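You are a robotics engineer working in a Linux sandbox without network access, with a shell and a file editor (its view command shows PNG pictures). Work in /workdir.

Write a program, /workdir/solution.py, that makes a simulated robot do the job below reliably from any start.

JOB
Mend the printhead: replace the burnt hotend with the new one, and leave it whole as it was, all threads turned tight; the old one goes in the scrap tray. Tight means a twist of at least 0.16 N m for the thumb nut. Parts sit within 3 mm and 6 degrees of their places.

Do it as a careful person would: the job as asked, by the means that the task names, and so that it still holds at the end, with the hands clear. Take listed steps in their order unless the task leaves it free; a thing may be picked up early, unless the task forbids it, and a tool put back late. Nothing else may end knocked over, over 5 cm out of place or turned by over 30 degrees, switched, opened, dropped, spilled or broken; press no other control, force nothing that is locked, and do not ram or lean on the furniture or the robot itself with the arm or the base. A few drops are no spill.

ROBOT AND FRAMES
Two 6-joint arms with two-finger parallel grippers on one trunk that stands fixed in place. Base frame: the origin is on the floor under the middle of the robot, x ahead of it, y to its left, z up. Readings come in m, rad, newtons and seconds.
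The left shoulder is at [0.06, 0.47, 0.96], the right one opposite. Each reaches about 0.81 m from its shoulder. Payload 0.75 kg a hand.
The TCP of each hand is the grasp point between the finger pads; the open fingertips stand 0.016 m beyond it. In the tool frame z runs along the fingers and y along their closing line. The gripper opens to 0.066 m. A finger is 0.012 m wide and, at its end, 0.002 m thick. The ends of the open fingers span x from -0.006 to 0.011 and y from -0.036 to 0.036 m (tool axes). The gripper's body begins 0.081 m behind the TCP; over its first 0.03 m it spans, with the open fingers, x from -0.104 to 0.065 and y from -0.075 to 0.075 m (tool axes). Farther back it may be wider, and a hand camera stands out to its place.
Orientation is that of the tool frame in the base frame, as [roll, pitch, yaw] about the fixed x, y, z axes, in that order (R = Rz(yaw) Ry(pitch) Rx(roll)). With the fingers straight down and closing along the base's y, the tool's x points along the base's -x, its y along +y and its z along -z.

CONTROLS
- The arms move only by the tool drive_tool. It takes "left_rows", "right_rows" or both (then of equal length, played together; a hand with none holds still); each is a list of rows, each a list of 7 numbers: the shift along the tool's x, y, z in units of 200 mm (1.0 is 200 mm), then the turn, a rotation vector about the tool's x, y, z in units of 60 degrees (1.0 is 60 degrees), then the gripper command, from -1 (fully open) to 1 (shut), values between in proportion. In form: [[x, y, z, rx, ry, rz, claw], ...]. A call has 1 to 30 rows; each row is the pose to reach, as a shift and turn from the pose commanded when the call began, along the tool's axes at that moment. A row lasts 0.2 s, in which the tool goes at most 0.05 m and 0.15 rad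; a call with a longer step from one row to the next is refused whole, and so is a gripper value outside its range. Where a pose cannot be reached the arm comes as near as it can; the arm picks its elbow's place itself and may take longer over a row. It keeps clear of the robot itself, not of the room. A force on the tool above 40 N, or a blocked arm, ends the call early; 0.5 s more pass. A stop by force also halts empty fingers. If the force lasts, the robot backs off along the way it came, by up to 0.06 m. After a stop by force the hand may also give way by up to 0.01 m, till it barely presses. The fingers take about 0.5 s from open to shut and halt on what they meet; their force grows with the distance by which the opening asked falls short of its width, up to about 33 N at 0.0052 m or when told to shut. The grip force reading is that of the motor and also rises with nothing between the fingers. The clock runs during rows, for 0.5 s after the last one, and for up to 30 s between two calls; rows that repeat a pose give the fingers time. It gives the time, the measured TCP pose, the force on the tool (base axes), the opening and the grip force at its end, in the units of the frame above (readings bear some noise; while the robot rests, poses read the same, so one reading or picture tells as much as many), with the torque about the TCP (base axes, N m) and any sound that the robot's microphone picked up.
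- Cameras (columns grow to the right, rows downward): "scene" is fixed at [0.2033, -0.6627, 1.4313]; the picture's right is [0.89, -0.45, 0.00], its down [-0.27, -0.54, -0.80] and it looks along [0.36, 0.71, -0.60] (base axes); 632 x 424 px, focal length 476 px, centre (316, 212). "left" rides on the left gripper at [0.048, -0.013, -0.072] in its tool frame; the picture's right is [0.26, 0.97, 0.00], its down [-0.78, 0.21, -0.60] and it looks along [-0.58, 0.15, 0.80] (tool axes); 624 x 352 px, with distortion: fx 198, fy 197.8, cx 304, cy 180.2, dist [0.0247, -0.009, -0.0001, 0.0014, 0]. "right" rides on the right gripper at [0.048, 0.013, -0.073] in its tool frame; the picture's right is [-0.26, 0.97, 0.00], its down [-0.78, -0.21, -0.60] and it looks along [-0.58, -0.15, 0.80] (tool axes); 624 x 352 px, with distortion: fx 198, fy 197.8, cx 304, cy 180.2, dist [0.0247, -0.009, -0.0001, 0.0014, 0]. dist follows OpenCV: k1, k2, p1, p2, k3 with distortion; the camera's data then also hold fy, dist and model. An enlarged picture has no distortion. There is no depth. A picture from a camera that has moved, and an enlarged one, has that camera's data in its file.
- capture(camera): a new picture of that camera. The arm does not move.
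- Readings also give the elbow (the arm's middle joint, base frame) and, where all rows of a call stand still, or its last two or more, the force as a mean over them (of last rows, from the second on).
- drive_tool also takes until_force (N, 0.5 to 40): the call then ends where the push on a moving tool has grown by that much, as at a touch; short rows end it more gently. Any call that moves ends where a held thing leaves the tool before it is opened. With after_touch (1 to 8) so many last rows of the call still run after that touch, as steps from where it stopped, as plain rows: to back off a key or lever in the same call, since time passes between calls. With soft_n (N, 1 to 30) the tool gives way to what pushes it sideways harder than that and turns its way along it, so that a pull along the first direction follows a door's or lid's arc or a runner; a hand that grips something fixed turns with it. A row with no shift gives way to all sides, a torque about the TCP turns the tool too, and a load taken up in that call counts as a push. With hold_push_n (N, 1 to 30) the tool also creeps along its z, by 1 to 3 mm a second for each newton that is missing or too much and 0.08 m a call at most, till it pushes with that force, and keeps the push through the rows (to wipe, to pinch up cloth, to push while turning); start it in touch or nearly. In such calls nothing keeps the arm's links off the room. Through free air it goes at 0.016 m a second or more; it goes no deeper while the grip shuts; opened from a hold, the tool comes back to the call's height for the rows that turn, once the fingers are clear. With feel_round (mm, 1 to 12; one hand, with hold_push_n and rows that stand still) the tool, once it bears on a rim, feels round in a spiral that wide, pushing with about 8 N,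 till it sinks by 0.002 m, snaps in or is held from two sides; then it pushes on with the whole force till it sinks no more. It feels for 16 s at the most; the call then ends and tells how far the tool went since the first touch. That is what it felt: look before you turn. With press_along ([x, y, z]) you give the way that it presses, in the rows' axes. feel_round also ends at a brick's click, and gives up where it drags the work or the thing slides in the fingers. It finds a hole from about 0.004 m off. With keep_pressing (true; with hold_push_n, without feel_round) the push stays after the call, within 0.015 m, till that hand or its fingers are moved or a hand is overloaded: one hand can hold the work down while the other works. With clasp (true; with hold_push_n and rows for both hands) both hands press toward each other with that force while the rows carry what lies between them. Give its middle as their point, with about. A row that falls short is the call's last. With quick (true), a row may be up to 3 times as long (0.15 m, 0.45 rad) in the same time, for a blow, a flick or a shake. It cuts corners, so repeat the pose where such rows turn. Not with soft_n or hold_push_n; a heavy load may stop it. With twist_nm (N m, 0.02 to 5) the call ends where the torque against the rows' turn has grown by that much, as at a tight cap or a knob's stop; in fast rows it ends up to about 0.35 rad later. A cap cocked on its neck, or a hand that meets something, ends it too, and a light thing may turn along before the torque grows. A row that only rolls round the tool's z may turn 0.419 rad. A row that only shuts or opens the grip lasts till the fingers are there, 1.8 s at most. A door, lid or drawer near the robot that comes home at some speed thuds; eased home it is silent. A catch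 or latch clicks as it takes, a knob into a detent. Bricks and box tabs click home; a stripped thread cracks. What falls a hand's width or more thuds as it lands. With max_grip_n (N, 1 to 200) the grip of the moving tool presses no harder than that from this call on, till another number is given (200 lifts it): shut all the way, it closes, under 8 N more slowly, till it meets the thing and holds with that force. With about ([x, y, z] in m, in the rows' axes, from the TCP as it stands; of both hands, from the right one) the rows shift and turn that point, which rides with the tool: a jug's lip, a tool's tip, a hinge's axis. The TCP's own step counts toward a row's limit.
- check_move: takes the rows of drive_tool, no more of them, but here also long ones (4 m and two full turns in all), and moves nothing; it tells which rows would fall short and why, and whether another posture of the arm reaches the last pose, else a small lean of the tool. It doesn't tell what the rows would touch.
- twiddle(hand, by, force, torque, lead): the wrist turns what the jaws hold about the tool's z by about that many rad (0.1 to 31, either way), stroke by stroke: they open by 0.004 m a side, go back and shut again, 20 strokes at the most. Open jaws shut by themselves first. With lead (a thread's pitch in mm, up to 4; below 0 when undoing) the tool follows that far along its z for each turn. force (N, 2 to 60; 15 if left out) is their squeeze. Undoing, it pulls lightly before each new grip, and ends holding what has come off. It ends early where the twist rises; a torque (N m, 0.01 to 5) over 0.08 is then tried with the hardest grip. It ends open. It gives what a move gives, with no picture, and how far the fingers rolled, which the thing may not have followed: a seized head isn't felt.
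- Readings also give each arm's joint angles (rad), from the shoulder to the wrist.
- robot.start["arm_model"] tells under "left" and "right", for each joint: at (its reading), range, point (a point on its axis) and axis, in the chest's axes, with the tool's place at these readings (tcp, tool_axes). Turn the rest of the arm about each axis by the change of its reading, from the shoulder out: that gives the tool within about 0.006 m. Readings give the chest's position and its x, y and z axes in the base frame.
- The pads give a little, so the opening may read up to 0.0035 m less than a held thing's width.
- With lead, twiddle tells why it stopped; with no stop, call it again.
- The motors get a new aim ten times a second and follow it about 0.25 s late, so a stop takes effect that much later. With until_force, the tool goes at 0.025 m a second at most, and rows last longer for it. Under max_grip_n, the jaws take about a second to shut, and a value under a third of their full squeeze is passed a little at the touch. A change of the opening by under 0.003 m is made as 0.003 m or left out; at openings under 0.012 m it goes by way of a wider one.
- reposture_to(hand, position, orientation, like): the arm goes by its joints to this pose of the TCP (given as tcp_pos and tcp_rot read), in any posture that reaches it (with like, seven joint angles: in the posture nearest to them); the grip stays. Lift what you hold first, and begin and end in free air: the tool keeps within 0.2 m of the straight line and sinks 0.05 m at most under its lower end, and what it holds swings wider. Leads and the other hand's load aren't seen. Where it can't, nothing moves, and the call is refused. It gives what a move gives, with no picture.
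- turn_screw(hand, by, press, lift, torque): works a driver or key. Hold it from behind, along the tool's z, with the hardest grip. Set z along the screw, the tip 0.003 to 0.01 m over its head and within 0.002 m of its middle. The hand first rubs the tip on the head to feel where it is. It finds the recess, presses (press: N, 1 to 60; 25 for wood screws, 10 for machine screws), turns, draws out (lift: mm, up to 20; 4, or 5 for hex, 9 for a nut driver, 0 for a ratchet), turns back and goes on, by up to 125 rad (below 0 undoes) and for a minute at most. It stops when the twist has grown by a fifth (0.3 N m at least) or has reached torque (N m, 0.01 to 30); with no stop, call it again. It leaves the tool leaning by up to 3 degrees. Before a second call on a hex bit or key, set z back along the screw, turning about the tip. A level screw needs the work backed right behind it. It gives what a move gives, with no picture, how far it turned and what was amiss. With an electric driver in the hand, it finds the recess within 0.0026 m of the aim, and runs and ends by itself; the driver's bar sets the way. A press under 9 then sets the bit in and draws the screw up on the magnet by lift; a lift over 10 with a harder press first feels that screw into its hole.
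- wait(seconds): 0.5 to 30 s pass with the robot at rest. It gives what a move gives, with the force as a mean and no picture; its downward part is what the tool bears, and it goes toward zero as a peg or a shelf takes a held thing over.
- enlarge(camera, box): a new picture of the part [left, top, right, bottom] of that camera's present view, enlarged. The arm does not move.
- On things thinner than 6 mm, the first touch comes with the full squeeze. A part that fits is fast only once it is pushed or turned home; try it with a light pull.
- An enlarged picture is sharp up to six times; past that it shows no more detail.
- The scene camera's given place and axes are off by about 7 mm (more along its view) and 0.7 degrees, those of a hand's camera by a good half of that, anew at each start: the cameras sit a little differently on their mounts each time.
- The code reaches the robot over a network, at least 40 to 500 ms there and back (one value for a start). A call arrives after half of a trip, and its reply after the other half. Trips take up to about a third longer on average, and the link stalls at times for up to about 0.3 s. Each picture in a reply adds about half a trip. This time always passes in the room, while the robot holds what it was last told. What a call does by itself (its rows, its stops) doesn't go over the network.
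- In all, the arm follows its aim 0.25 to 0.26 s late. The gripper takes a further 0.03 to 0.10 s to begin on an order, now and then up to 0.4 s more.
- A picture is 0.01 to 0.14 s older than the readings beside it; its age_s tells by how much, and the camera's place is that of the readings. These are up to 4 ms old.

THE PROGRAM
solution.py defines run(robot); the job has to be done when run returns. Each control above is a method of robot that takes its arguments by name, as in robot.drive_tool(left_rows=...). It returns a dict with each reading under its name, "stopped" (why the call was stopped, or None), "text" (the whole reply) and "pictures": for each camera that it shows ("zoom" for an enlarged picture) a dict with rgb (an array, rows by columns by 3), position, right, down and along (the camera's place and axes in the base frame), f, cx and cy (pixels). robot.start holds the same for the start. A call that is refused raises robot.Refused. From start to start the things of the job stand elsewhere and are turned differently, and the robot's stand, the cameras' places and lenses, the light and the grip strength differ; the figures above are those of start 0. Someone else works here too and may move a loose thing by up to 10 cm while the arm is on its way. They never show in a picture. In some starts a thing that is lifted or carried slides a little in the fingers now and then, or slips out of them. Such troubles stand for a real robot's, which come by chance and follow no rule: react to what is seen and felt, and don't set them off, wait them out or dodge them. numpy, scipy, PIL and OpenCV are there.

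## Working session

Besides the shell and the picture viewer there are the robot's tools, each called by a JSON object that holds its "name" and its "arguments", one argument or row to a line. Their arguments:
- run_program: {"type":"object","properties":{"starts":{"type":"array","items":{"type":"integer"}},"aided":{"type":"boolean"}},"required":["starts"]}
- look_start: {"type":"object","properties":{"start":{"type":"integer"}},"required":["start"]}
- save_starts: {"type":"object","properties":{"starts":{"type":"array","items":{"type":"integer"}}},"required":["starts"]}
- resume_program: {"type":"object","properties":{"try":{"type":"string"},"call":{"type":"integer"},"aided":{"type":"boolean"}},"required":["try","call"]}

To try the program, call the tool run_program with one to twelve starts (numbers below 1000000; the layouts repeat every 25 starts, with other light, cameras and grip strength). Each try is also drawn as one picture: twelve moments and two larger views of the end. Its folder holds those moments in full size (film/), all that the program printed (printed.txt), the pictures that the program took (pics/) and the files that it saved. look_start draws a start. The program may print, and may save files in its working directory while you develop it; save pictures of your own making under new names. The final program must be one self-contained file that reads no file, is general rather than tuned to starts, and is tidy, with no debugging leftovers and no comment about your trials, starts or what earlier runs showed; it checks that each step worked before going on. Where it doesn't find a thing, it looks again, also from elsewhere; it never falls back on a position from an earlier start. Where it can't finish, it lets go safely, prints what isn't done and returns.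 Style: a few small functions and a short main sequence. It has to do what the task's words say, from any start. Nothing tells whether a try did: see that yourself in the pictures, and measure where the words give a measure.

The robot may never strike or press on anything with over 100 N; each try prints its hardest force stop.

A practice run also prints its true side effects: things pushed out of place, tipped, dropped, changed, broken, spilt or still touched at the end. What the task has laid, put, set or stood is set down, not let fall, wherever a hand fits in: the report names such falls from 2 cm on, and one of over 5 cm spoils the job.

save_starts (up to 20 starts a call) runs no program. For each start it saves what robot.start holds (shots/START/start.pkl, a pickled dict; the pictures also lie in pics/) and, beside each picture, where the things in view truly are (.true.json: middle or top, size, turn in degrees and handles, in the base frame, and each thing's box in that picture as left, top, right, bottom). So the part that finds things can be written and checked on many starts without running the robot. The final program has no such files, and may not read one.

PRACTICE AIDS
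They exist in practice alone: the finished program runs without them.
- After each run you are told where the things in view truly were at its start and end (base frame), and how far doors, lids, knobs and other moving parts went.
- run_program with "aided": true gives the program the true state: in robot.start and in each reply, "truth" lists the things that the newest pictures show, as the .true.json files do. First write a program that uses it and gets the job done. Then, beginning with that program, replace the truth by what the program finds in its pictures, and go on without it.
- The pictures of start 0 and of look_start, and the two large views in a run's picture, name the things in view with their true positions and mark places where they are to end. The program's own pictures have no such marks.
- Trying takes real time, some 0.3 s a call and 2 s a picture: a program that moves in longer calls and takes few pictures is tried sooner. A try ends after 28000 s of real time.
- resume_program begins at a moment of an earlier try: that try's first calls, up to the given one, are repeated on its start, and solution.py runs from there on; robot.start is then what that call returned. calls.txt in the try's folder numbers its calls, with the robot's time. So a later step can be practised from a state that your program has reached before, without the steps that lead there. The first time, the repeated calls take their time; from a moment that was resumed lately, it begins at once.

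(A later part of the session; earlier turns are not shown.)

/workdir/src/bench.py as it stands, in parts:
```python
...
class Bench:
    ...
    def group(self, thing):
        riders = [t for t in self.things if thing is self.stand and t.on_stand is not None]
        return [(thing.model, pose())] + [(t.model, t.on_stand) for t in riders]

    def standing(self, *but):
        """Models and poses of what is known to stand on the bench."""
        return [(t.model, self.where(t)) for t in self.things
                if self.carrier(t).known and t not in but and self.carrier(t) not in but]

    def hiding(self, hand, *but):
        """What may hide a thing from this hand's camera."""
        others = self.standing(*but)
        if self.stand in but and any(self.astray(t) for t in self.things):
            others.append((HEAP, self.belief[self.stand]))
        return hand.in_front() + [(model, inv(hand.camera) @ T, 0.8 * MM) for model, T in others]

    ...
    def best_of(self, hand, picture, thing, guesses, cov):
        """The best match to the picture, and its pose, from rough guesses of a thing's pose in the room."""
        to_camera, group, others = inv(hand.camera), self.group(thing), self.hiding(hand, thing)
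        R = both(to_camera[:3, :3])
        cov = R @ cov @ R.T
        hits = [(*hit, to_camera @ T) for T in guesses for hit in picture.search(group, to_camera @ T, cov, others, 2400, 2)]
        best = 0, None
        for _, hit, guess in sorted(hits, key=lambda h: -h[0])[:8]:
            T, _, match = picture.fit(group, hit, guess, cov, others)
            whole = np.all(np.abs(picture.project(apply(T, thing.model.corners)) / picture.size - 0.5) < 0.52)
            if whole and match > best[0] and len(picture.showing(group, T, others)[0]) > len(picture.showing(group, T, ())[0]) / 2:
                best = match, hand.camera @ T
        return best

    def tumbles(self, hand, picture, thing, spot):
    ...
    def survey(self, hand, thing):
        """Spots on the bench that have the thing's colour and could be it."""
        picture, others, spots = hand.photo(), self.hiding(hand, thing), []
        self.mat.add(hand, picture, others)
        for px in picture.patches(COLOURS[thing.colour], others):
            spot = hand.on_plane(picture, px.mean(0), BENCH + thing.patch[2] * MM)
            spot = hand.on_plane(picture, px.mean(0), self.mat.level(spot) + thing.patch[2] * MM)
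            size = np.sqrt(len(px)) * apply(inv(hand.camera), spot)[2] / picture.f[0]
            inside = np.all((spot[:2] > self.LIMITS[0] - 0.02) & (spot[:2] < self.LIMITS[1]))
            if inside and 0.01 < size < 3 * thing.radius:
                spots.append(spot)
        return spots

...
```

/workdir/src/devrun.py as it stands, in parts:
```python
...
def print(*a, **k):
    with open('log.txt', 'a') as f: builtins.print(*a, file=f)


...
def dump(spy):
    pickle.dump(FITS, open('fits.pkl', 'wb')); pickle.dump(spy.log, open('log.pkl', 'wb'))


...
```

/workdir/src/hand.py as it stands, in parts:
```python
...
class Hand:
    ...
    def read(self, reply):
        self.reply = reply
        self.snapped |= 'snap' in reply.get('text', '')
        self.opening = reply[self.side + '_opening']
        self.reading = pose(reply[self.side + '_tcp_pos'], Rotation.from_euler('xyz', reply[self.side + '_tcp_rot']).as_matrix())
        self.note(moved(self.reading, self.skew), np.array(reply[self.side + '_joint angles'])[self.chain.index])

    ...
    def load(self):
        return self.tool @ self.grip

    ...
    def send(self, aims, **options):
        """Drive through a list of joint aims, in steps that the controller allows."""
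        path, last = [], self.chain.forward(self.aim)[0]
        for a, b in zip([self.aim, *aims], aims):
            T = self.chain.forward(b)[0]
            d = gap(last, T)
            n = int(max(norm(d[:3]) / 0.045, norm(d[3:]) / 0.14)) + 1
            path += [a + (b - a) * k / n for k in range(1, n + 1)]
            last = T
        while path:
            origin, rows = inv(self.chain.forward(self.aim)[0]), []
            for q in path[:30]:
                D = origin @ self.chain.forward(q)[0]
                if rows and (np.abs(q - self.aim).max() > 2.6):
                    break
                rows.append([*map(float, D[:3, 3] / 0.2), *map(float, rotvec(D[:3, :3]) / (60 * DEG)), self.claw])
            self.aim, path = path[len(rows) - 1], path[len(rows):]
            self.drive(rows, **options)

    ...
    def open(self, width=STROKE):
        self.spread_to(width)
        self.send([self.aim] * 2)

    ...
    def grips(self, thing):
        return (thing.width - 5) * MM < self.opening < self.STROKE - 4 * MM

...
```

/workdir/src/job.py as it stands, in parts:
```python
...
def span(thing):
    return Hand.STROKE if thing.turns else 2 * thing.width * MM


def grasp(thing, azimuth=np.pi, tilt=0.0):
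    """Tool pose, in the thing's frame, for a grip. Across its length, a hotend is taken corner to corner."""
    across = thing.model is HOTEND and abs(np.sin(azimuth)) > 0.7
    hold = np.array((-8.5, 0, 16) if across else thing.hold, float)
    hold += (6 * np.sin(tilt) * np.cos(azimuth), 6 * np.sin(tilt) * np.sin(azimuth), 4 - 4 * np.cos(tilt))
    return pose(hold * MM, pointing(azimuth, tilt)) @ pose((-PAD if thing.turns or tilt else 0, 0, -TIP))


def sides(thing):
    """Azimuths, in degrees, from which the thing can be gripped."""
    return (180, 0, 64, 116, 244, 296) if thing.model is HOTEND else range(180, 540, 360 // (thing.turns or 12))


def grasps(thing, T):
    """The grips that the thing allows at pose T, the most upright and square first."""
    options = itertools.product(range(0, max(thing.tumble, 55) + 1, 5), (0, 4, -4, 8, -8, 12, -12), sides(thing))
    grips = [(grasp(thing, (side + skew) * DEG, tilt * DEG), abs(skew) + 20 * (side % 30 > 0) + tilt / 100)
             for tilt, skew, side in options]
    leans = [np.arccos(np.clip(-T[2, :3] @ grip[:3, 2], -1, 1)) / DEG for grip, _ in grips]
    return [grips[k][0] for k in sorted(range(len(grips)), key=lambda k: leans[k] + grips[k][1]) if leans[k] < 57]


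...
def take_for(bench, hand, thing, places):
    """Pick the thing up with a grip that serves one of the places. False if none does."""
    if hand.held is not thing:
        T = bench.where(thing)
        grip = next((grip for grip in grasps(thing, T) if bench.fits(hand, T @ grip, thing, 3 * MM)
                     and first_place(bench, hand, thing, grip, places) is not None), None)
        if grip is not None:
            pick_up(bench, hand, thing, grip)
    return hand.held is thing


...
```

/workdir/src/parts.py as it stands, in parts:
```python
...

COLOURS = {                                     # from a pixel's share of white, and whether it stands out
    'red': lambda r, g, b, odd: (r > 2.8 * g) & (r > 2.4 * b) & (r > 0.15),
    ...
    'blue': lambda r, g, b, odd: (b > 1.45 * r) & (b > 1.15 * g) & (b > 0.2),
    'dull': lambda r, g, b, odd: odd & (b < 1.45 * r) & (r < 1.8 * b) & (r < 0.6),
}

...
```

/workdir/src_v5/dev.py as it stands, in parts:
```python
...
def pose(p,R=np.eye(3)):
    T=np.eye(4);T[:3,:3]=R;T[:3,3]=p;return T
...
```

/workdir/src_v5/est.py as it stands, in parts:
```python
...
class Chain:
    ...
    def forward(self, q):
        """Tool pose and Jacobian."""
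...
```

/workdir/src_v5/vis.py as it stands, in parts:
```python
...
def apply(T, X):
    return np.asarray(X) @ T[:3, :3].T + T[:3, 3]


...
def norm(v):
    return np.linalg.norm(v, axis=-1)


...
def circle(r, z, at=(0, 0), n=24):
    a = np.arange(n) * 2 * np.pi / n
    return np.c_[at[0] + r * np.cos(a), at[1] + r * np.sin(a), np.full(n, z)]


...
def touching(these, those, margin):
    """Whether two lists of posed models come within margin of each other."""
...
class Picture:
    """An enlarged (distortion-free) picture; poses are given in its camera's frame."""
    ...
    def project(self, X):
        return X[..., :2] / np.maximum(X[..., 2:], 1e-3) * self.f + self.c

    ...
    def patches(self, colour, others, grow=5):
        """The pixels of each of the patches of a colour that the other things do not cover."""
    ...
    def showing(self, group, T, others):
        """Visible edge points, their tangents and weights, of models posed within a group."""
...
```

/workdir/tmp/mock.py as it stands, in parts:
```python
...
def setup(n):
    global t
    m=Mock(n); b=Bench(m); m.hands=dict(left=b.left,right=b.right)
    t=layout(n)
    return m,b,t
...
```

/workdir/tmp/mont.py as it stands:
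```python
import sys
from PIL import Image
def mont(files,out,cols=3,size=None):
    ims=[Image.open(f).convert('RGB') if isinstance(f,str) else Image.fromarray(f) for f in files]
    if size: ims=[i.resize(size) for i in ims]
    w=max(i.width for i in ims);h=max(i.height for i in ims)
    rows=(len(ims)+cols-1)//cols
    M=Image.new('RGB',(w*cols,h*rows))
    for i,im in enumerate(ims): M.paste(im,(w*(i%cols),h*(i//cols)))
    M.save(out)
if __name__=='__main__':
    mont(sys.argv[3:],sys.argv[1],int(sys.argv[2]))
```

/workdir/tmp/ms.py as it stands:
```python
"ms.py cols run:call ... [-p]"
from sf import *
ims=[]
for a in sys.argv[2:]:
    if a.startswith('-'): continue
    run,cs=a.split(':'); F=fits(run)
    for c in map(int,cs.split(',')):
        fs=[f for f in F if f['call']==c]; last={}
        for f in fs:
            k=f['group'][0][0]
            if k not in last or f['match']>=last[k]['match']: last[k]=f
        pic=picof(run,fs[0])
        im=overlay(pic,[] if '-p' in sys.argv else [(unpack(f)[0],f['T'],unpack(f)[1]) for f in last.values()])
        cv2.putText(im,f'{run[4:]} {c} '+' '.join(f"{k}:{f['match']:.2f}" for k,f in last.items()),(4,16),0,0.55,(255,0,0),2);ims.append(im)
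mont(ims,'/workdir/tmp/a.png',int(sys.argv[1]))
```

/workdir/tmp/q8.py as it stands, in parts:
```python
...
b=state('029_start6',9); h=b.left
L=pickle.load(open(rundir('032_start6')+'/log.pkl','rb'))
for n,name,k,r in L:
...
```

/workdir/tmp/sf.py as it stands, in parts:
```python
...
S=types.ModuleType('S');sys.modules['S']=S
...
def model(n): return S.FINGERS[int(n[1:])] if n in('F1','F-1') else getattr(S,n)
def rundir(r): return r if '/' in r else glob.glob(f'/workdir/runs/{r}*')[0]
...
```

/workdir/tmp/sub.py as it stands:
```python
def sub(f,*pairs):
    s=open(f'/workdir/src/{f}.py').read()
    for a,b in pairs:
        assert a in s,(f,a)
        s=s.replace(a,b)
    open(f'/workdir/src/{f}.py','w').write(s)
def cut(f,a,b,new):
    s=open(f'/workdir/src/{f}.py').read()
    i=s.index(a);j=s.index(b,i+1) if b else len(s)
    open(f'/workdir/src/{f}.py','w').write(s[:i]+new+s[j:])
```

{"name": "resume_program", "arguments": {
  "try": "032_start6",
  "call": 291
}}

```text
start 6: the program ran to its end; ended at 655 s after 2 calls; force stops 0; side effects: none; picture: runs/034_start6/film.png
truly, at the start (base frame, m): print head stand middle [0.501, 0.302, 0.782], turned -84.0 degrees; new hotend middle [0.653, 0.049, 0.76], turned 92.0 degrees; clamp plate middle [0.5, 0.312, 0.788], turned -84.0 degrees; heat sink fan middle [0.5, 0.312, 0.799], turned -84.0 degrees; fan guard middle [0.5, 0.312, 0.811], turned -84.0 degrees; air duct middle [0.495, 0.35, 0.776], turned -84.0 degrees; thumb nut middle [0.522, 0.294, 0.821], turned -84.0 degrees; thumb nut middle [0.478, 0.329, 0.821], turned -84.0 degrees; scrap tray top [0.651, -0.333, 0.752], turned -90.0 degrees; print head board middle [0.582, -0.138, 0.744], turned -90.0 degrees
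truly, at the end (base frame, m): print head stand middle [0.5, 0.302, 0.782], turned -85.0 degrees; new hotend middle [0.685, 0.092, 0.76], turned 151.0 degrees; clamp plate middle [0.585, 0.426, 0.744], turned -84.0 degrees; heat sink fan middle [0.464, 0.484, 0.747], turned -84.0 degrees; fan guard middle [0.605, 0.336, 0.744], turned -84.0 degrees; air duct middle [0.537, 0.19, 0.755], turned -84.0 degrees; thumb nut middle [0.451, 0.423, 0.746], turned -92.0 degrees; thumb nut middle [0.51, 0.422, 0.746], turned -56.0 degrees; burnt hotend middle [0.645, -0.331, 0.764], turned 159.0 degrees; scrap tray top [0.651, -0.334, 0.752], turned -90.0 degrees; scrap tray middle [0.651, -0.334, 0.763], turned -90.0 degrees; print head board middle [0.582, -0.138, 0.744], turned -90.0 degrees; print head leaflet middle [0.857, -0.13, 0.873], turned -90.0 degrees; control board leaflet middle [1.072, 0.075, 0.873], turned -90.0 degrees
```

```bash
cd /workdir && python3 -c "
import sys,glob; sys.path.insert(0,'tmp')
from mont import mont
import numpy as np
from PIL import Image
mont([np.array(Image.open(f).convert('RGB')) for f in sorted(glob.glob('runs/034_start6/pics/*.png'))],'tmp/b.png',2)"
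```

```text
(no output)
```

View /workdir/tmp/b.png

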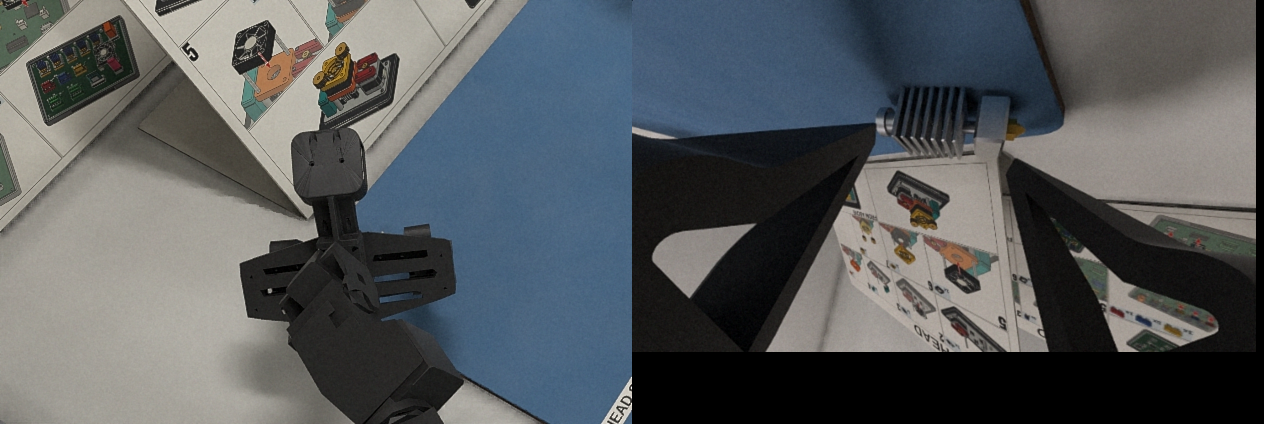

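```bash
cd /workdir && cat src/vis.py; cd tmp && python3 ms.py 2 032_start6:262,264
```

```text
import contextlib
import functools
import itertools
from dataclasses import dataclass

import cv2
import numpy as np
from scipy.spatial import ConvexHull
from scipy.spatial.distance import cdist
from scipy.spatial.transform import Rotation

MM = 0.001
DEG = np.pi / 180


# ---------------------------------------------------------------- geometry

def pose(p=(0, 0, 0), R=None):
    T = np.eye(4)
    T[:3, 3] = p
    if R is not None:
        T[:3, :3] = R
    return T


def rot(v):
    return Rotation.from_rotvec(v).as_matrix()


def rotvec(R):
    return Rotation.from_matrix(R).as_rotvec()


def planar(x, y, z, yaw):
    return pose((x, y, z), rot((0, 0, yaw)))


def yaw_of(T):
    return np.arctan2(T[1, 0], T[0, 0])


def inv(T):
    return pose(-T[:3, :3].T @ T[:3, 3], T[:3, :3].T)


def apply(T, X):
    return np.asarray(X) @ T[:3, :3].T + T[:3, 3]


def gap(A, B):
    """Shift and turn, in the outer frame's axes, that take pose A to pose B."""
    return np.r_[B[:3, 3] - A[:3, 3], rotvec(B[:3, :3] @ A[:3, :3].T)]


def moved(T, d):
    return pose(T[:3, 3] + d[:3], rot(d[3:]) @ T[:3, :3])


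def raised(T, dz):
    return pose(T[:3, 3] + (0, 0, dz), T[:3, :3])


def norm(v):
    return np.linalg.norm(v, axis=-1)


# ---------------------------------------------------------------- shapes (sizes in mm)

def outline(lx, ly, r, z, at=(0, 0), n=5):
    """Rectangle at height z whose corners are cut by arcs of n points."""
    pts = []
    for k, (sx, sy) in enumerate([(1, 1), (-1, 1), (-1, -1), (1, -1)]):
        for a in (k + np.linspace(0, 1, n)) * np.pi / 2:
            pts.append((at[0] + sx * (lx / 2 - r) + r * np.cos(a), at[1] + sy * (ly / 2 - r) + r * np.sin(a), z))
    return np.array(pts)


def circle(r, z, at=(0, 0), n=24):
    a = np.arange(n) * 2 * np.pi / n
    return np.c_[at[0] + r * np.cos(a), at[1] + r * np.sin(a), np.full(n, z)]


def slab(lx, ly, r, z0, z1, at=(0, 0), top=0.0, foot=0.0, n=5):
    """Corner points of a rounded block with chamfers at its top and foot."""
    levels = [(z0, foot), (z1, top)] + [(z, 0) for z, c in [(z0 + foot, foot), (z1 - top, top)] if c]
    return np.vstack([outline(lx - 2 * c, ly - 2 * c, max(r - c, 0.05), z, at, n) for z, c in levels])


def rod(r, z0, z1, at=(0, 0), n=24):
    return np.vstack([circle(r, z0, at, n), circle(r, z1, at, n)])


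class Model:
    """Convex solids, and loops drawn on upward faces, as points along their edges, which may be rough.

    Shades only hide and touch other things; of a hollow model, nothing else does."""

    def __init__(self, solids, loops=(), shades=(), pitch=1.5, rough=0.0, hollow=False):
        up = np.array([0, 0, 1.0])
        self.rough = rough * MM
        self.solids = [pts * MM for pts in [*solids, *shades]]
        self.planes, edges, base = [], [], 0
        for k, pts in enumerate([*solids, *shades]):
            hull = ConvexHull(pts)
            self.planes.append(np.unique(hull.equations.round(5), axis=0) * [1, 1, 1, MM])
            normal = hull.equations[:, :3]
            for f, others in enumerate(hull.neighbors if k < len(solids) else ()):
                for j, g in enumerate(others):
                    if g > f and normal[f] @ normal[g] < 0.999:
                        edges.append((*(base + np.delete(hull.simplices[f], j)), normal[f], normal[g], k))
            base += len(pts) * (k < len(solids))
        if hollow:
            del self.solids[:len(solids)], self.planes[:len(solids)]
        for pts in loops:
            edges += [(base + i, base + (i + 1) % len(pts), up, up, -1) for i in range(len(pts))]
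            base += len(pts)
        self.corners = np.vstack([*solids, *loops]) * MM
        a, b, n1, n2, owner = map(np.array, zip(*edges))
        span = self.corners[b] - self.corners[a]
        count = np.maximum(1, np.round(norm(span) / (pitch * MM))).astype(int)
        e = np.repeat(np.arange(len(a)), count)
        self.ends = a[e], b[e], np.concatenate([(np.arange(c) + 0.5) / c for c in count])[:, None]
        self.points = self.corners[a[e]] + span[e] * self.ends[2]
        self.size = norm(np.vstack(self.solids)).max()
        self.tangent = (span / norm(span)[:, None])[e]
        self.length = (norm(span) / count)[e] / (pitch * MM)
        self.n1, self.n2, self.owner = n1[e], n2[e], owner[e]
        self.crease = (np.sum(self.n1 * self.n2, 1) < 0.5) | (self.owner < 0)

    def facing(self, eye):
        """Which edge points make an outline or a sharp crease as seen from eye, and which an outline."""
        ray = eye - self.points
        f1, f2 = np.sum(ray * self.n1, 1) > 0, np.sum(ray * self.n2, 1) > 0
        return (f1 != f2) | (f1 & f2 & self.crease), f1 != f2

    def hides(self, eye, X, grow=-0.1 * MM):
        """Which of the points X lie behind this model as seen from eye."""
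        hidden = np.zeros(len(X), bool)
        for planes in self.planes:
            d0 = X @ planes[:, :3].T + planes[:, 3] - grow
            d1 = eye @ planes[:, :3].T + planes[:, 3] - grow
            t = d0 / (d0 - d1 + 1e-12)
            enter = np.where(d0 > 0, np.where(d1 > 0, 9, t), 0).max(1)
            leave = np.where((d1 > 0) & (d0 <= 0), t, 1).min(1)
            hidden |= enter < leave
        return hidden

    def holds(self, X, grow):
        """Whether any of the points X lies within grow of this model."""
        return any(np.any((X @ planes[:, :3].T + planes[:, 3]).max(1) < grow) for planes in self.planes)


def touching(these, those, margin):
    """Whether two lists of posed models come within margin of each other."""
    for a, A in these:
        for b, B in those:
            T = inv(B) @ A
            if norm(T[:3, 3]) < a.size + b.size + margin and (
                    b.holds(apply(T, a.points[::4]), margin) or a.holds(apply(inv(T), b.points[::4]), margin)):
                return True
    return False


# ---------------------------------------------------------------- pictures

class Picture:
    """An enlarged (distortion-free) picture; poses are given in its camera's frame."""

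    def __init__(self, data):
        self.rgb = data['rgb']
        self.f = np.array([data['f'], data.get('fy', data['f'])])
        self.c = np.array([data['cx'], data['cy']]) - 0.5
        self.size = np.array(self.rgb.shape[1::-1])
        self.given = pose(data['position'], Rotation.from_matrix(
            np.c_[data['right'], data['down'], data['along']]).as_matrix())
        self.tone = cv2.GaussianBlur(self.rgb.astype(np.float32), (0, 0), 0.7)

    def project(self, X):
        return X[..., :2] / np.maximum(X[..., 2:], 1e-3) * self.f + self.c

    def ray(self, px):
        px = np.asarray(px, float)
        return np.concatenate([(px - self.c) / self.f, np.ones(px.shape[:-1] + (1,))], -1)

    def sample(self, image, px):
        px = px.astype(np.float32)
        return cv2.remap(image, px[..., 0], px[..., 1], cv2.INTER_LINEAR, borderMode=cv2.BORDER_REPLICATE)

    def patches(self, colour, others, grow=5):
        """The pixels of each of the patches of a colour that the other things do not cover."""
        light = self.tone.sum(2)
        white = np.median(self.tone[light >= np.percentile(light, 90)], 0)
        ground = cv2.medianBlur(self.rgb, 61).astype(np.float32)
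        odd = norm(self.tone - ground) > 0.2 * (norm(ground) + 20)
        mask = colour(*(self.tone / white).transpose(2, 0, 1), odd).astype(np.uint8)
        for model, T, _ in others:
            for solid in model.solids:
                px = np.clip(self.project(apply(T, solid)), -9999, 9999).astype(np.int32)
                cv2.fillConvexPoly(mask, cv2.convexHull(px), 0)
                cv2.polylines(mask, [cv2.convexHull(px)], True, 0, grow)
        mask = cv2.morphologyEx(mask, cv2.MORPH_OPEN, np.ones((2, 2)))
        count, label = cv2.connectedComponents(cv2.dilate(mask, np.ones((grow, grow))))
        return [np.argwhere((label == k) & (mask > 0))[:, ::-1] for k in range(1, count)]

    def visible(self, model, T, others=()):
        """Indices of the model's edge points that show, and their weights."""
        shown, rim = model.facing(inv(T)[:3, 3])
        i = np.flatnonzero(shown)
        X = apply(T, model.points[i])
        px = self.project(X)
        i = i[(X[:, 2] > 0.02) & np.all((px > 4) & (px < self.size - 5), 1)]
        i = i[(model.owner[i] < 0) | ~model.hides(inv(T)[:3, 3], model.points[i])]
        for other, To, grow in others:
            i = i[~other.hides(inv(To)[:3, 3], apply(inv(To) @ T, model.points[i]), grow)]
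        return i, model.length[i] * np.where(rim[i] | (model.owner[i] < 0), 1.0, 0.5)

    def normals(self, X, tangent):
        px = self.project(X)
        t = self.project(X + 1e-4 * tangent) - px
        t /= norm(t)[..., None] + 1e-9
        return px, t[..., ::-1] * [1, -1]

    def edges(self, px, n, reach, grain=1.0):
        """Offsets and strengths of colour edges along the normals n through the pixels px."""
        s = np.arange(-reach - 2, reach + 3)
        line = px[:, None] + s[None, :, None] * n[:, None]
        t = (n[:, ::-1] * [1, -1])[:, None]
        profile = sum(self.sample(self.tone, line + k * grain * t) for k in (-1.5, 0, 1.5)) / 3
        g = norm(profile[:, 2:] - profile[:, :-2])
        left, mid, right = g[:, :-2], g[:, 1:-1], g[:, 2:]
        contrast = mid / (profile[:, 2:-2].mean(2) + 30)
        peak = (mid > left) & (mid >= right) & (contrast > 0.05)
        offset = s[2:-2] + 0.5 * (left - right) / np.minimum(left - 2 * mid + right, -1e-6)
        return np.where(peak, offset, 1e3), np.where(peak, contrast / (contrast + 0.25), 0)

    def showing(self, group, T, others):
        """Visible edge points, their tangents and weights, of models posed within a group."""
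        out = []
        for k, (model, A) in enumerate(group):
            mates = [(m, T @ B, -0.1 * MM) for j, (m, B) in enumerate(group) if j != k]
            i, w = self.visible(model, T @ A, mates + list(others))
            out.append((apply(A, model.points[i]), model.tangent[i] @ A[:3, :3].T, w))
        return [np.concatenate(x) for x in zip(*out)]

    def fit(self, group, T, prior, cov, others, blur=4.0):
        """Draw a group's edges onto the picture's, from pose T. Gives pose, covariance and matched share."""
        pull = np.linalg.inv(cov)
        grain = max(1, group[0][0].rough * self.f[0] / T[2, 3])
        for k, width in enumerate(np.maximum(grain, np.r_[np.geomspace(blur, 1, 7), 1, 1])):
            if k % 3 == 0:
                P, tangent, w = self.showing(group, T, others)
            if w.sum() < 15:
                return T, cov, 0.0
            X = apply(T, P)
            px, n = self.normals(X, tangent @ T[:3, :3].T)
            offsets, strength = self.edges(px, n, int(2.5 * width) + 1, grain)
            score = strength * np.exp(-0.5 * (offsets / width) ** 2)
            best = np.arange(len(X)), score.argmax(1)
            g = np.c_[n * self.f, -np.sum(n * (px - self.c), 1)] / X[:, 2:]
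            J = np.c_[g, np.cross(X - T[:3, 3], g)]
            W = w * score[best] / (2 * width) ** 2
            info = J.T @ (J * W[:, None]) + pull
            T = moved(T, np.linalg.solve(info, J.T @ (W * offsets[best]) + pull @ gap(T, prior)))
        return T, np.linalg.inv(info), float(w @ (score[best] > 0.1) / w.sum())

    def edge_maps(self):
        """Nearness to an edge, for each of eight directions."""
        gx, gy = (cv2.Sobel(self.tone, -1, *d) / 4 for d in [(1, 0), (0, 1)])
        level = self.tone.mean(2) + 30
        maps = []
        for a in np.arange(8) * np.pi / 8:
            along = norm(gx * np.cos(a) + gy * np.sin(a)) - norm(gy * np.cos(a) - gx * np.sin(a))
            c = np.maximum(along / level - 0.03, 0).astype(np.float32)
            maps.append(cv2.GaussianBlur(cv2.dilate(c / (c + 0.15), np.ones((3, 3))), (0, 0), 1.5))
        return np.array(maps)

    def search(self, group, prior, cov, others, tries=6000, keep=4):
        """The likeliest poses among many drawn about the prior, with their scores."""
        P, tangent, w = self.showing(group, prior, others)
        if w.sum() < 15:
            return []
        rng = np.random.default_rng(0)
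        i = rng.choice(len(P), 160, p=w / w.sum())
        root = np.linalg.cholesky(cov)
        z = rng.normal(size=(tries, 6))
        for spread in (0.3, 0.12, 0):
            d = z @ root.T
            R = (rot(d[:, 3:]) @ prior[:3, :3]).transpose(0, 2, 1)
            px, n = self.normals(P[i] @ R + (prior[:3, 3] + d[:, :3])[:, None], tangent[i] @ R)
            u, v = np.clip(np.round(px), 0, self.size - 1).astype(int).transpose(2, 0, 1)
            way = np.round(np.arctan2(n[..., 1], n[..., 0]) * 8 / np.pi).astype(int) % 8
            score = self.edge_maps[way, v, u].mean(1)
            top = np.argsort(-score)[:40]
            if spread:
                z = np.repeat(z[top], tries // 120, 0)
                z += spread * rng.normal(size=z.shape)
        picks = []
        for k in np.argsort(-score)[:300]:
            if len(picks) < keep and all(norm(z[k] - z[j]) > 0.6 for j in picks):
                picks.append(k)
        return [(score[k], moved(prior, d[k])) for k in picks]

    def likenesses(self, model, px, turns, depth):
        """For each of the turns, the place at which the model best covers these pixels, and the misfit."""
        ways, rays = circle(1, 0, n=16)[:, :2], self.ray(px)
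        hull = model.corners[ConvexHull(model.corners).vertices]
        X = (hull - hull.mean(0)) @ turns.transpose(0, 2, 1) + rays.mean(0) * depth
        own = ((X[..., :2] / X[..., 2:] - rays.mean(0)[:2]) @ ways.T).max(1)
        seen = (rays[:, :2] @ ways.T).max(0)
        a, b = (extent - extent @ ways @ ways.T / 8 for extent in (own, seen))
        scale = (a @ b / norm(a) ** 2)[:, None]
        middles = np.c_[(seen - scale * own) @ ways / 8, np.ones(len(turns))] * depth / scale
        return middles - turns @ hull.mean(0), norm(a * scale - b) / norm(b)

    def locate(self, group, prior, cov, others=(), sure=0.88, start=None):
        """Fit a group near its prior pose, searching wider if that does not match well."""
        best = self.fit(group, prior if start is None else start, prior, cov, others)
        if best[2] < sure:
            for _, T in self.search(group, prior, cov, others):
                best = max(best, self.fit(group, T, prior, cov, others, 3.0), key=lambda f: f[2])
        return best
```

View /workdir/tmp/a.png

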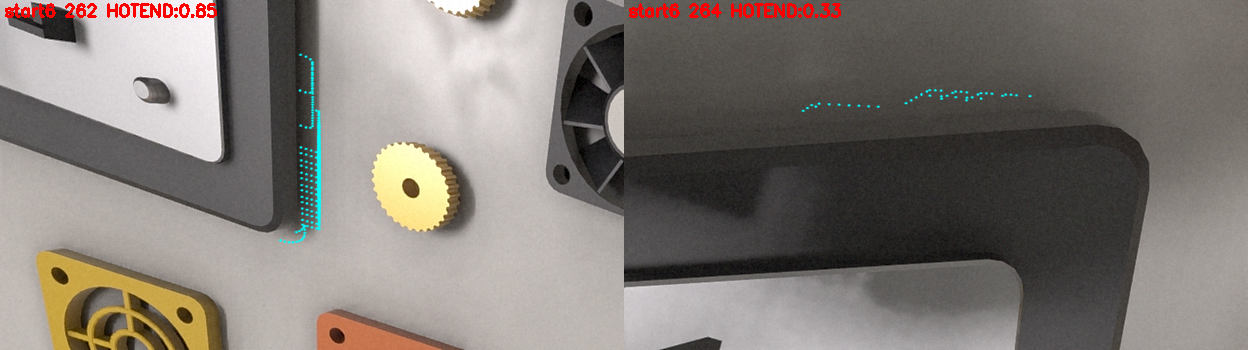

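```bash
cd /workdir/tmp && ls ../runs/032_start6/pics | head -12; cat ../runs/032_start6/calls.txt | sed -n '244,250p' | cut -c1-150; cat mont.py
```

```text
276_zoom.json
276_zoom.png
284_zoom.json
284_zoom.png
285_zoom.json
285_zoom.png
287_zoom.json
287_zoom.png
293_zoom.json
293_zoom.png
294_zoom.json
294_zoom.png
244 509.2 s drive_tool
245 514.9 s drive_tool
246 516.7 s drive_tool
247 520.6 s drive_tool
248 520.8 s enlarge
249 521.1 s enlarge
250 526.6 s enlarge
import sys
from PIL import Image
def mont(files,out,cols=3,size=None):
    ims=[Image.open(f).convert('RGB') if isinstance(f,str) else Image.fromarray(f) for f in files]
    if size: ims=[i.resize(size) for i in ims]
    w=max(i.width for i in ims);h=max(i.height for i in ims)
    rows=(len(ims)+cols-1)//cols
    M=Image.new('RGB',(w*cols,h*rows))
    for i,im in enumerate(ims): M.paste(im,(w*(i%cols),h*(i//cols)))
    M.save(out)
if __name__=='__main__':
    mont(sys.argv[3:],sys.argv[1],int(sys.argv[2]))
```

```bash
cd /workdir/tmp && cat > q9.py <<'E'
"q9.py run colour calls: survey masks"
from sf import *
import json
run,col=sys.argv[1:3]; d=rundir(run)
calls=[l.split() for l in open(d+'/calls.txt') if l[0].isdigit()]
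L=pickle.load(open(d+'/log.pkl','rb')); en=[n for n,name,k,r in L if name=='enlarge']
P=sorted(glob.glob(d+'/pics/*_zoom.png'),key=lambda f:int(f.split('/')[-1].split('_')[0]))
ims=[]
for c in map(int,sys.argv[3:]):
    f=P[en.index(c)]; pic=S.Picture(dict(json.load(open(f[:-3]+'json')),rgb=np.array(Image.open(f).convert('RGB'))))
    im=pic.rgb.copy(); ims.append(pic.rgb)
    for k,px in enumerate(pic.patches(S.COLOURS[col],[])):
        im[px[:,1],px[:,0]]=np.random.default_rng(k).integers(60,255,3)
    ims.append(im)
mont(ims,'/workdir/tmp/a.png',2)
E
python3 q9.py 032_start6 dull 248 240
```

```text
(no output)
```

View /workdir/tmp/a.png

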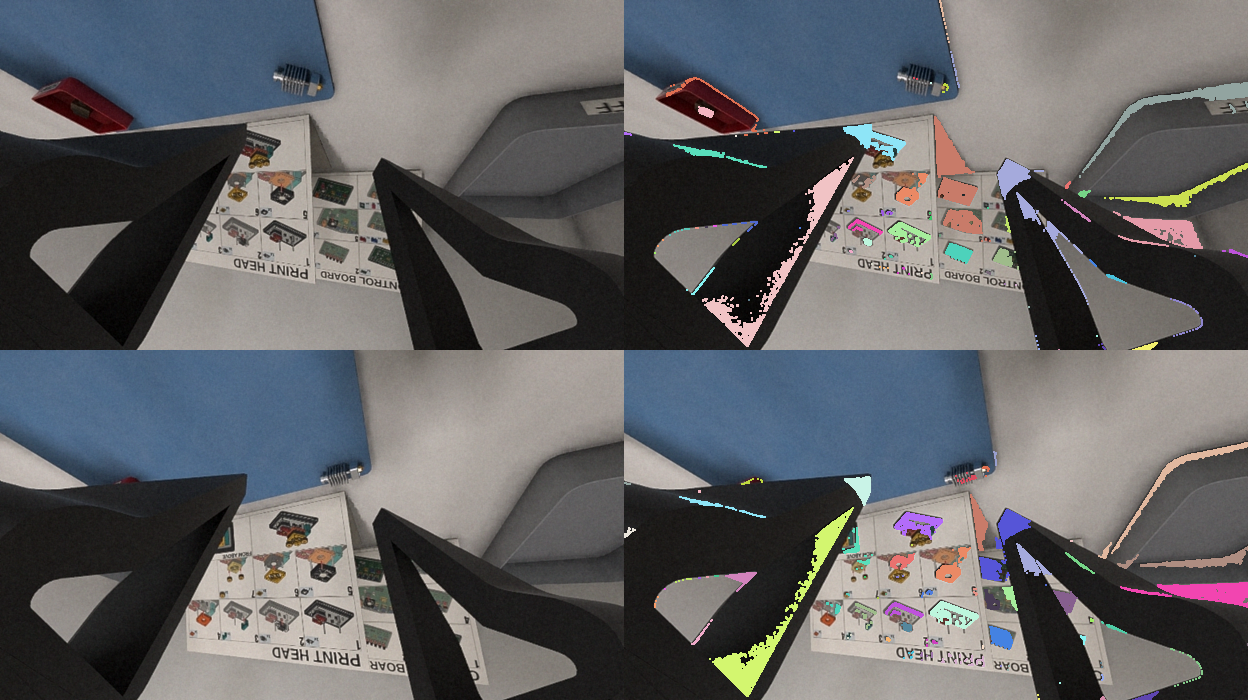

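```bash
cd /workdir/tmp && cat > q10.py <<'E'
from sf import *
import json,os
items=[]
for d in sorted(glob.glob('/workdir/runs/0[23]*')):
    if not os.path.exists(d+'/log.pkl'): continue
    L=pickle.load(open(d+'/log.pkl','rb')); en=[(n,k,r) for n,name,k,r in L if name=='enlarge']
    P=sorted(glob.glob(d+'/pics/*_zoom.png'),key=lambda f:int(f.split('/')[-1].split('_')[0]))
    if len(P)!=len(en): continue
    for f,(n,k,r) in zip(P,en):
        if k['box'][2]-k['box'][0]<620: continue
        for t in r.get('truth') or []:
            if 'hotend' in t['name'] and t['centre'][2]<0.765 and t['centre'][1]>-0.2: items.append((f,t['name'],t['centre']))
pickle.dump(items,open('hot_items.pkl','wb')); print(len(items))
E
python3 q10.py; cat > q11.py <<'E'
from sf import *
import json
items=pickle.load(open('hot_items.pkl','rb'))
def masks(pic):
    light=pic.tone.sum(2); white=np.median(pic.tone[light>=np.percentile(light,90)],0)
    ground=cv2.medianBlur(pic.rgb,61).astype(np.float32)
    odd=S.norm(pic.tone-ground)/(S.norm(ground)+20); r,g,b=(pic.tone/white).transpose(2,0,1)
    base=(r<1.8*b)&(r<0.6)
    return [base&(odd>.2)&(b<1.45*r), base&((odd>.2)&(b<1.45*r)|(odd>.35)), base&((odd>.2)&(b<1.45*r)|(odd>.28)),base&(odd>.2)&(b<1.9*r),base&(odd>.2)]
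out=[];ims=[]
for f,name,c in items:
    pic=S.Picture(dict(json.load(open(f[:-3]+'json')),rgb=np.array(Image.open(f).convert('RGB'))))
    X=S.apply(S.inv(pic.given),c); p=pic.project(X)
    if not(20<p[0]<604 and 15<p[1]<115) or X[2]>0.4: continue
    row=[];cnt=[]
    for m in masks(pic):
        m=cv2.morphologyEx(m.astype(np.uint8),cv2.MORPH_OPEN,np.ones((2,2)))
        n,lab=cv2.connectedComponents(cv2.dilate(m,np.ones((5,5))))
        P=[np.argwhere((lab==k)&(m>0))[:,::-1] for k in range(1,n)]
        sz=[np.sqrt(len(q))*X[2]/pic.f[0]*1e3 for q in P if S.norm(q.mean(0)-p)<30]
        row.append(max(sz,default=0)); cnt.append(sum(len(q)>45 and q[:,1].mean()<120 for q in P))
    out.append((name[0]=='n',*row,*cnt))
out=np.array(out)
for new in(1,0):
    o=out[out[:,0]==new]; print(new,len(o)); print(np.percentile(o[:,1:6],[0,2,5,10,50,100],axis=0)); print(o[:,6:].mean(0))
E
python3 q11.py
```

```text
272
1 79
[[ 0.    0.    0.    0.    0.  ]
 [ 0.    0.    0.    0.    0.  ]
 [ 0.    0.    0.    0.    0.  ]
 [ 8.33 11.37  6.78  2.21  0.  ]
 [18.56 29.5  36.03 32.75 41.1 ]
 [31.69 75.66 77.83 76.73 80.23]]
[5.08 5.29 4.8  4.97 4.66]
0 23
[[35.88 37.07 38.4  40.38 40.46]
 [36.15 37.31 38.4  40.44 40.48]
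 [36.5  37.63 38.42 40.6  40.6 ]
 [36.54 37.85 38.68 41.49 41.57]
 [37.18 38.82 39.88 43.44 44.45]
 [39.99 41.47 55.81 62.77 62.83]]
[5.43 5.7  5.48 5.43 5.43]
```

```bash
cd /workdir/tmp && python3 - <<'E'
s=open('q11.py').read()
s=s.replace("    out.append((name[0]","""    if name[0]=='n' and (row[1]<14 or row[1]>45):
        im=pic.rgb.copy(); im2=im.copy(); im2[masks(pic)[1]]=(255,0,255); cv2.circle(im,tuple(p.astype(int)),30,(0,255,0)); x=int(np.clip(p[0]-100,0,424)); ims.append(np.vstack([im[:140,x:x+200],im2[:140,x:x+200]])); print(f[14:],row[:2])
    out.append((name[0]""")
s+="mont(ims,'a.png',6)\n"
exec(s)
E
```

```text
025_start6/pics/252_zoom.png [0, 0]
025_start6/pics/267_zoom.png [0, 0]
027_start6/pics/203_zoom.png [0, np.float64(75.66088111434631)]
029_start10/pics/250_zoom.png [np.float64(22.14983440353912), 0]
029_start13/pics/274_zoom.png [np.float64(8.474663892029056), np.float64(8.474663892029056)]
029_start14/pics/260_zoom.png [np.float64(12.689992539343935), np.float64(12.689992539343935)]
029_start14/pics/278_zoom.png [np.float64(2.7655236838915136), np.float64(2.7655236838915136)]
029_start14/pics/308_zoom.png [np.float64(12.095854917232488), np.float64(12.095854917232488)]
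029_start6/pics/236_zoom.png [0, 0]
029_start6/pics/261_zoom.png [0, 0]
029_start8/pics/309_zoom.png [np.float64(7.764765637231521), np.float64(7.764765637231521)]
1 79
[[ 0.    0.    0.    0.    0.  ]
 [ 0.    0.    0.    0.    0.  ]
 [ 0.    0.    0.    0.    0.  ]
 [ 8.33 11.37  6.78  2.21  0.  ]
 [18.56 29.5  36.03 32.75 41.1 ]
 [31.69 75.66 77.83 76.73 80.23]]
[5.08 5.29 4.8  4.97 4.66]
0 23
[[35.88 37.07 38.4  40.38 40.46]
 [36.15 37.31 38.4  40.44 40.48]
 [36.5  37.63 38.42 40.6  40.6 ]
 [36.54 37.85 38.68 41.49 41.57]
 [37.18 38.82 39.88 43.44 44.45]
 [39.99 41.47 55.81 62.77 62.83]]
[5.43 5.7  5.48 5.43 5.43]
```

View /workdir/tmp/a.png

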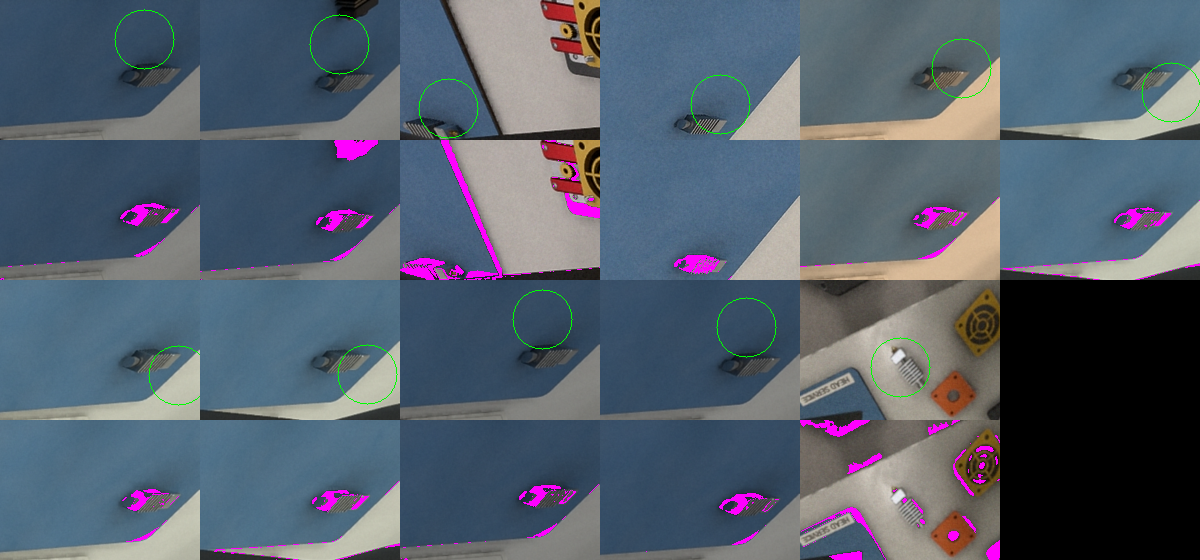

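```bash
cd /workdir/tmp && sed -i "s/if 'hotend' in t\['name'\] and/if t['name'].endswith(('hotend','fan')) and/" q10.py && python3 q10.py && cat > q11.py <<'E'
from sf import *
import json
items=pickle.load(open('hot_items.pkl','rb'))
def mask(pic):
    light=pic.tone.sum(2); white=np.median(pic.tone[light>=np.percentile(light,90)],0)
    ground=cv2.medianBlur(pic.rgb,61).astype(np.float32)
    odd=cv2.medianBlur(np.uint8(np.minimum(100*S.norm(pic.tone-ground)/(S.norm(ground)+20),255)),7)/100
    r,g,b=(pic.tone/white).transpose(2,0,1)
    return (odd>float(sys.argv[1]))&(r<1.8*b)
ims=[];seen=set()
for f,name,c in items:
    pic=S.Picture(dict(json.load(open(f[:-3]+'json')),rgb=np.array(Image.open(f).convert('RGB'))))
    X=S.apply(S.inv(pic.given),c); p=pic.project(X)
    key=(f.split('/')[3].split('_')[1],name,*np.round(np.array(c[:2])*20))
    if not(20<p[0]<604 and 15<p[1]<110) or X[2]>0.4 or key in seen: continue
    seen.add(key)
    m=mask(pic)
    m=cv2.morphologyEx(m.astype(np.uint8),cv2.MORPH_OPEN,np.ones((2,2)))
    n,lab=cv2.connectedComponents(cv2.dilate(m,np.ones((5,5))))
    im=pic.rgb.copy()
    for k in range(1,n):
        cs,_=cv2.findContours(((lab==k)).astype(np.uint8),cv2.RETR_LIST,cv2.CHAIN_APPROX_NONE)
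        cv2.drawContours(im,cs,-1,[(255,0,255),(0,255,0),(255,255,0)][k%3],1)
    x=int(np.clip(p[0]-75,0,474));y=int(np.clip(p[1]-50,0,40)); ims.append(im[y:y+110,x:x+150])
print(len(ims));mont(ims[:64],'a.png',8)
E
python3 q11.py 0.17
```

```text
506
41
```

View /workdir/tmp/a.png

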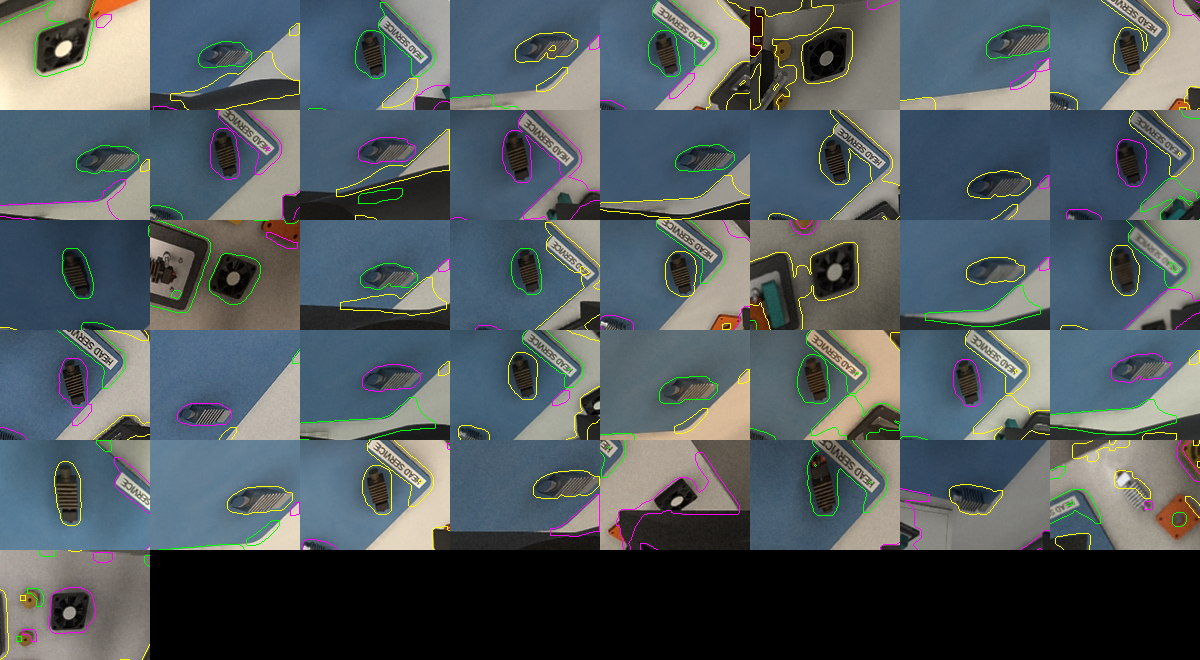

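```bash
cd /workdir && PYTHONPATH=tmp python3 - <<'E'
from sub import *
sub('vis',("""        odd = norm(self.tone - ground) > 0.2 * (norm(ground) + 20)
""","""        odd = norm(self.tone - ground) / (norm(ground) + 20)
"""))
sub('parts',("# from a pixel's share of white, and whether it stands out","# from a pixel's share of white, and how it stands out"),
("""    'dull': lambda r, g, b, odd: odd & (b < 1.45 * r) & (r < 1.8 * b) & (r < 0.6),
""","""    'dull': lambda r, g, b, odd: (odd > 0.2) & (b < 1.45 * r) & (r < 1.8 * b) & (r < 0.6),
    'shiny': lambda r, g, b, odd: (cv2.medianBlur(np.uint8(odd > 0.17), 7) > 0) & (r < 1.8 * b),
"""))
sub('bench',("""        for px in picture.patches(COLOURS[thing.colour], others):
            spot""","""        colours = [thing.colour] + ['shiny'] * (thing.model is HOTEND)
        for px in (px for colour in colours for px in picture.patches(COLOURS[colour], others)):
            spot"""),
("""            if inside and 0.01 < size < 3 * thing.radius:
""","""            if inside and 0.01 < size < 3 * thing.radius and all(norm(spot - other) > 6 * MM for other in spots):
"""),
("""            whole = np.all(np.abs(picture.project(apply(T, thing.model.corners)) / picture.size - 0.5) < 0.52)
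            if whole and match > best[0] and len(picture.showing(group, T, others)[0]) > len(picture.showing(group, T, ())[0]) / 2:
                best = match, hand.camera @ T
        return best
""","""            if match > best[0] and self.credible(hand, picture, thing, T):
                best = match, hand.camera @ T
        return best

    def credible(self, hand, picture, thing, T):
        \"\"\"Whether a thing fitted at T is within the picture, mostly unhidden, and not sunk into anything.\"\"\"
        seen, bare = (len(picture.showing(self.group(thing), T, others)[0]) for others in (self.hiding(hand, thing), ()))
        corners = apply(T, thing.model.corners)
        return (seen > bare / 2 and np.all(np.abs(picture.project(corners) / picture.size - 0.5) < 0.52)
                and apply(hand.camera, corners)[:, 2].min() > BENCH - 15 * MM
                and not touching([(thing.model, hand.camera @ T)], self.standing(thing), -4 * MM))
"""))
sub('hand',("""        path, last = [], self.chain.forward(self.aim)[0]
""","""        path, last = [], self.chain.forward(self.aim)[0]
        aims = np.minimum(aims, self.chain.limits[:, 1] - 0.01)
"""))
sub('job',("""    return [grips[k][0] for k in sorted(range(len(grips)), key=lambda k: leans[k] + grips[k][1]) if leans[k] < 57]
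""","""    for k in sorted(range(len(grips)), key=lambda k: leans[k] + grips[k][1]):
        fingers = [(model, grips[k][0] @ A) for model, A in hand.fingers(span(thing))]
        if leans[k] < 57 and not touching(fingers, [(thing.model, pose())], 2.5 * MM):
            yield grips[k][0]
"""),("def grasps(thing, T):","def grasps(hand, thing, T):"),("in grasps(thing, T)","in grasps(hand, thing, T)"))
E
cd tmp; cat > q12.py <<'E'
from mock import *
m,b,t=setup(0)
for th in (b.new,b.guard,b.fan,b.duct,b.nuts[0]):
  print(th.name)
  for side in list(S.sides(th))[:3]:
    print(side,[''.join('x' if touching([(mo,S.grasp(th,(side+sk)*DEG,tilt*DEG)@A) for mo,A in b.left.fingers(S.span(th))],[(th.model,pose())],2.5*MM) else '.' for sk in (-12,-8,-4,0,4,8,12)) for tilt in (0,20,40,50,55)])
E
python3 q12.py
```

```text
new hotend
180 ['.......', '.......', '.......', '.......', '.......']
0 ['.......', '.......', '.......', '.......', '.......']
64 ['....xxx', '....xxx', '....xxx', '.....xx', '.....xx']
fan guard
180 ['.......', '.......', '.......', '.......', '.......']
270 ['.......', '.......', '.......', '.......', '.......']
360 ['.......', '.......', '.......', '.......', '.......']
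fan
180 ['.......', '.......', '.......', '.......', '.......']
270 ['.......', '.......', '.......', '.......', '.......']
360 ['.......', '.......', '.......', '.......', '.......']
air duct
180 ['.......', '.......', '.......', '.......', '.......']
360 ['.......', '.......', '.......', '.......', '.......']
thumb nut
180 ['.......', '.......', '.......', '.......', '.......']
210 ['.......', '.......', '.......', '.......', '.......']
240 ['.......', '.......', '.......', '.......', '.......']
```

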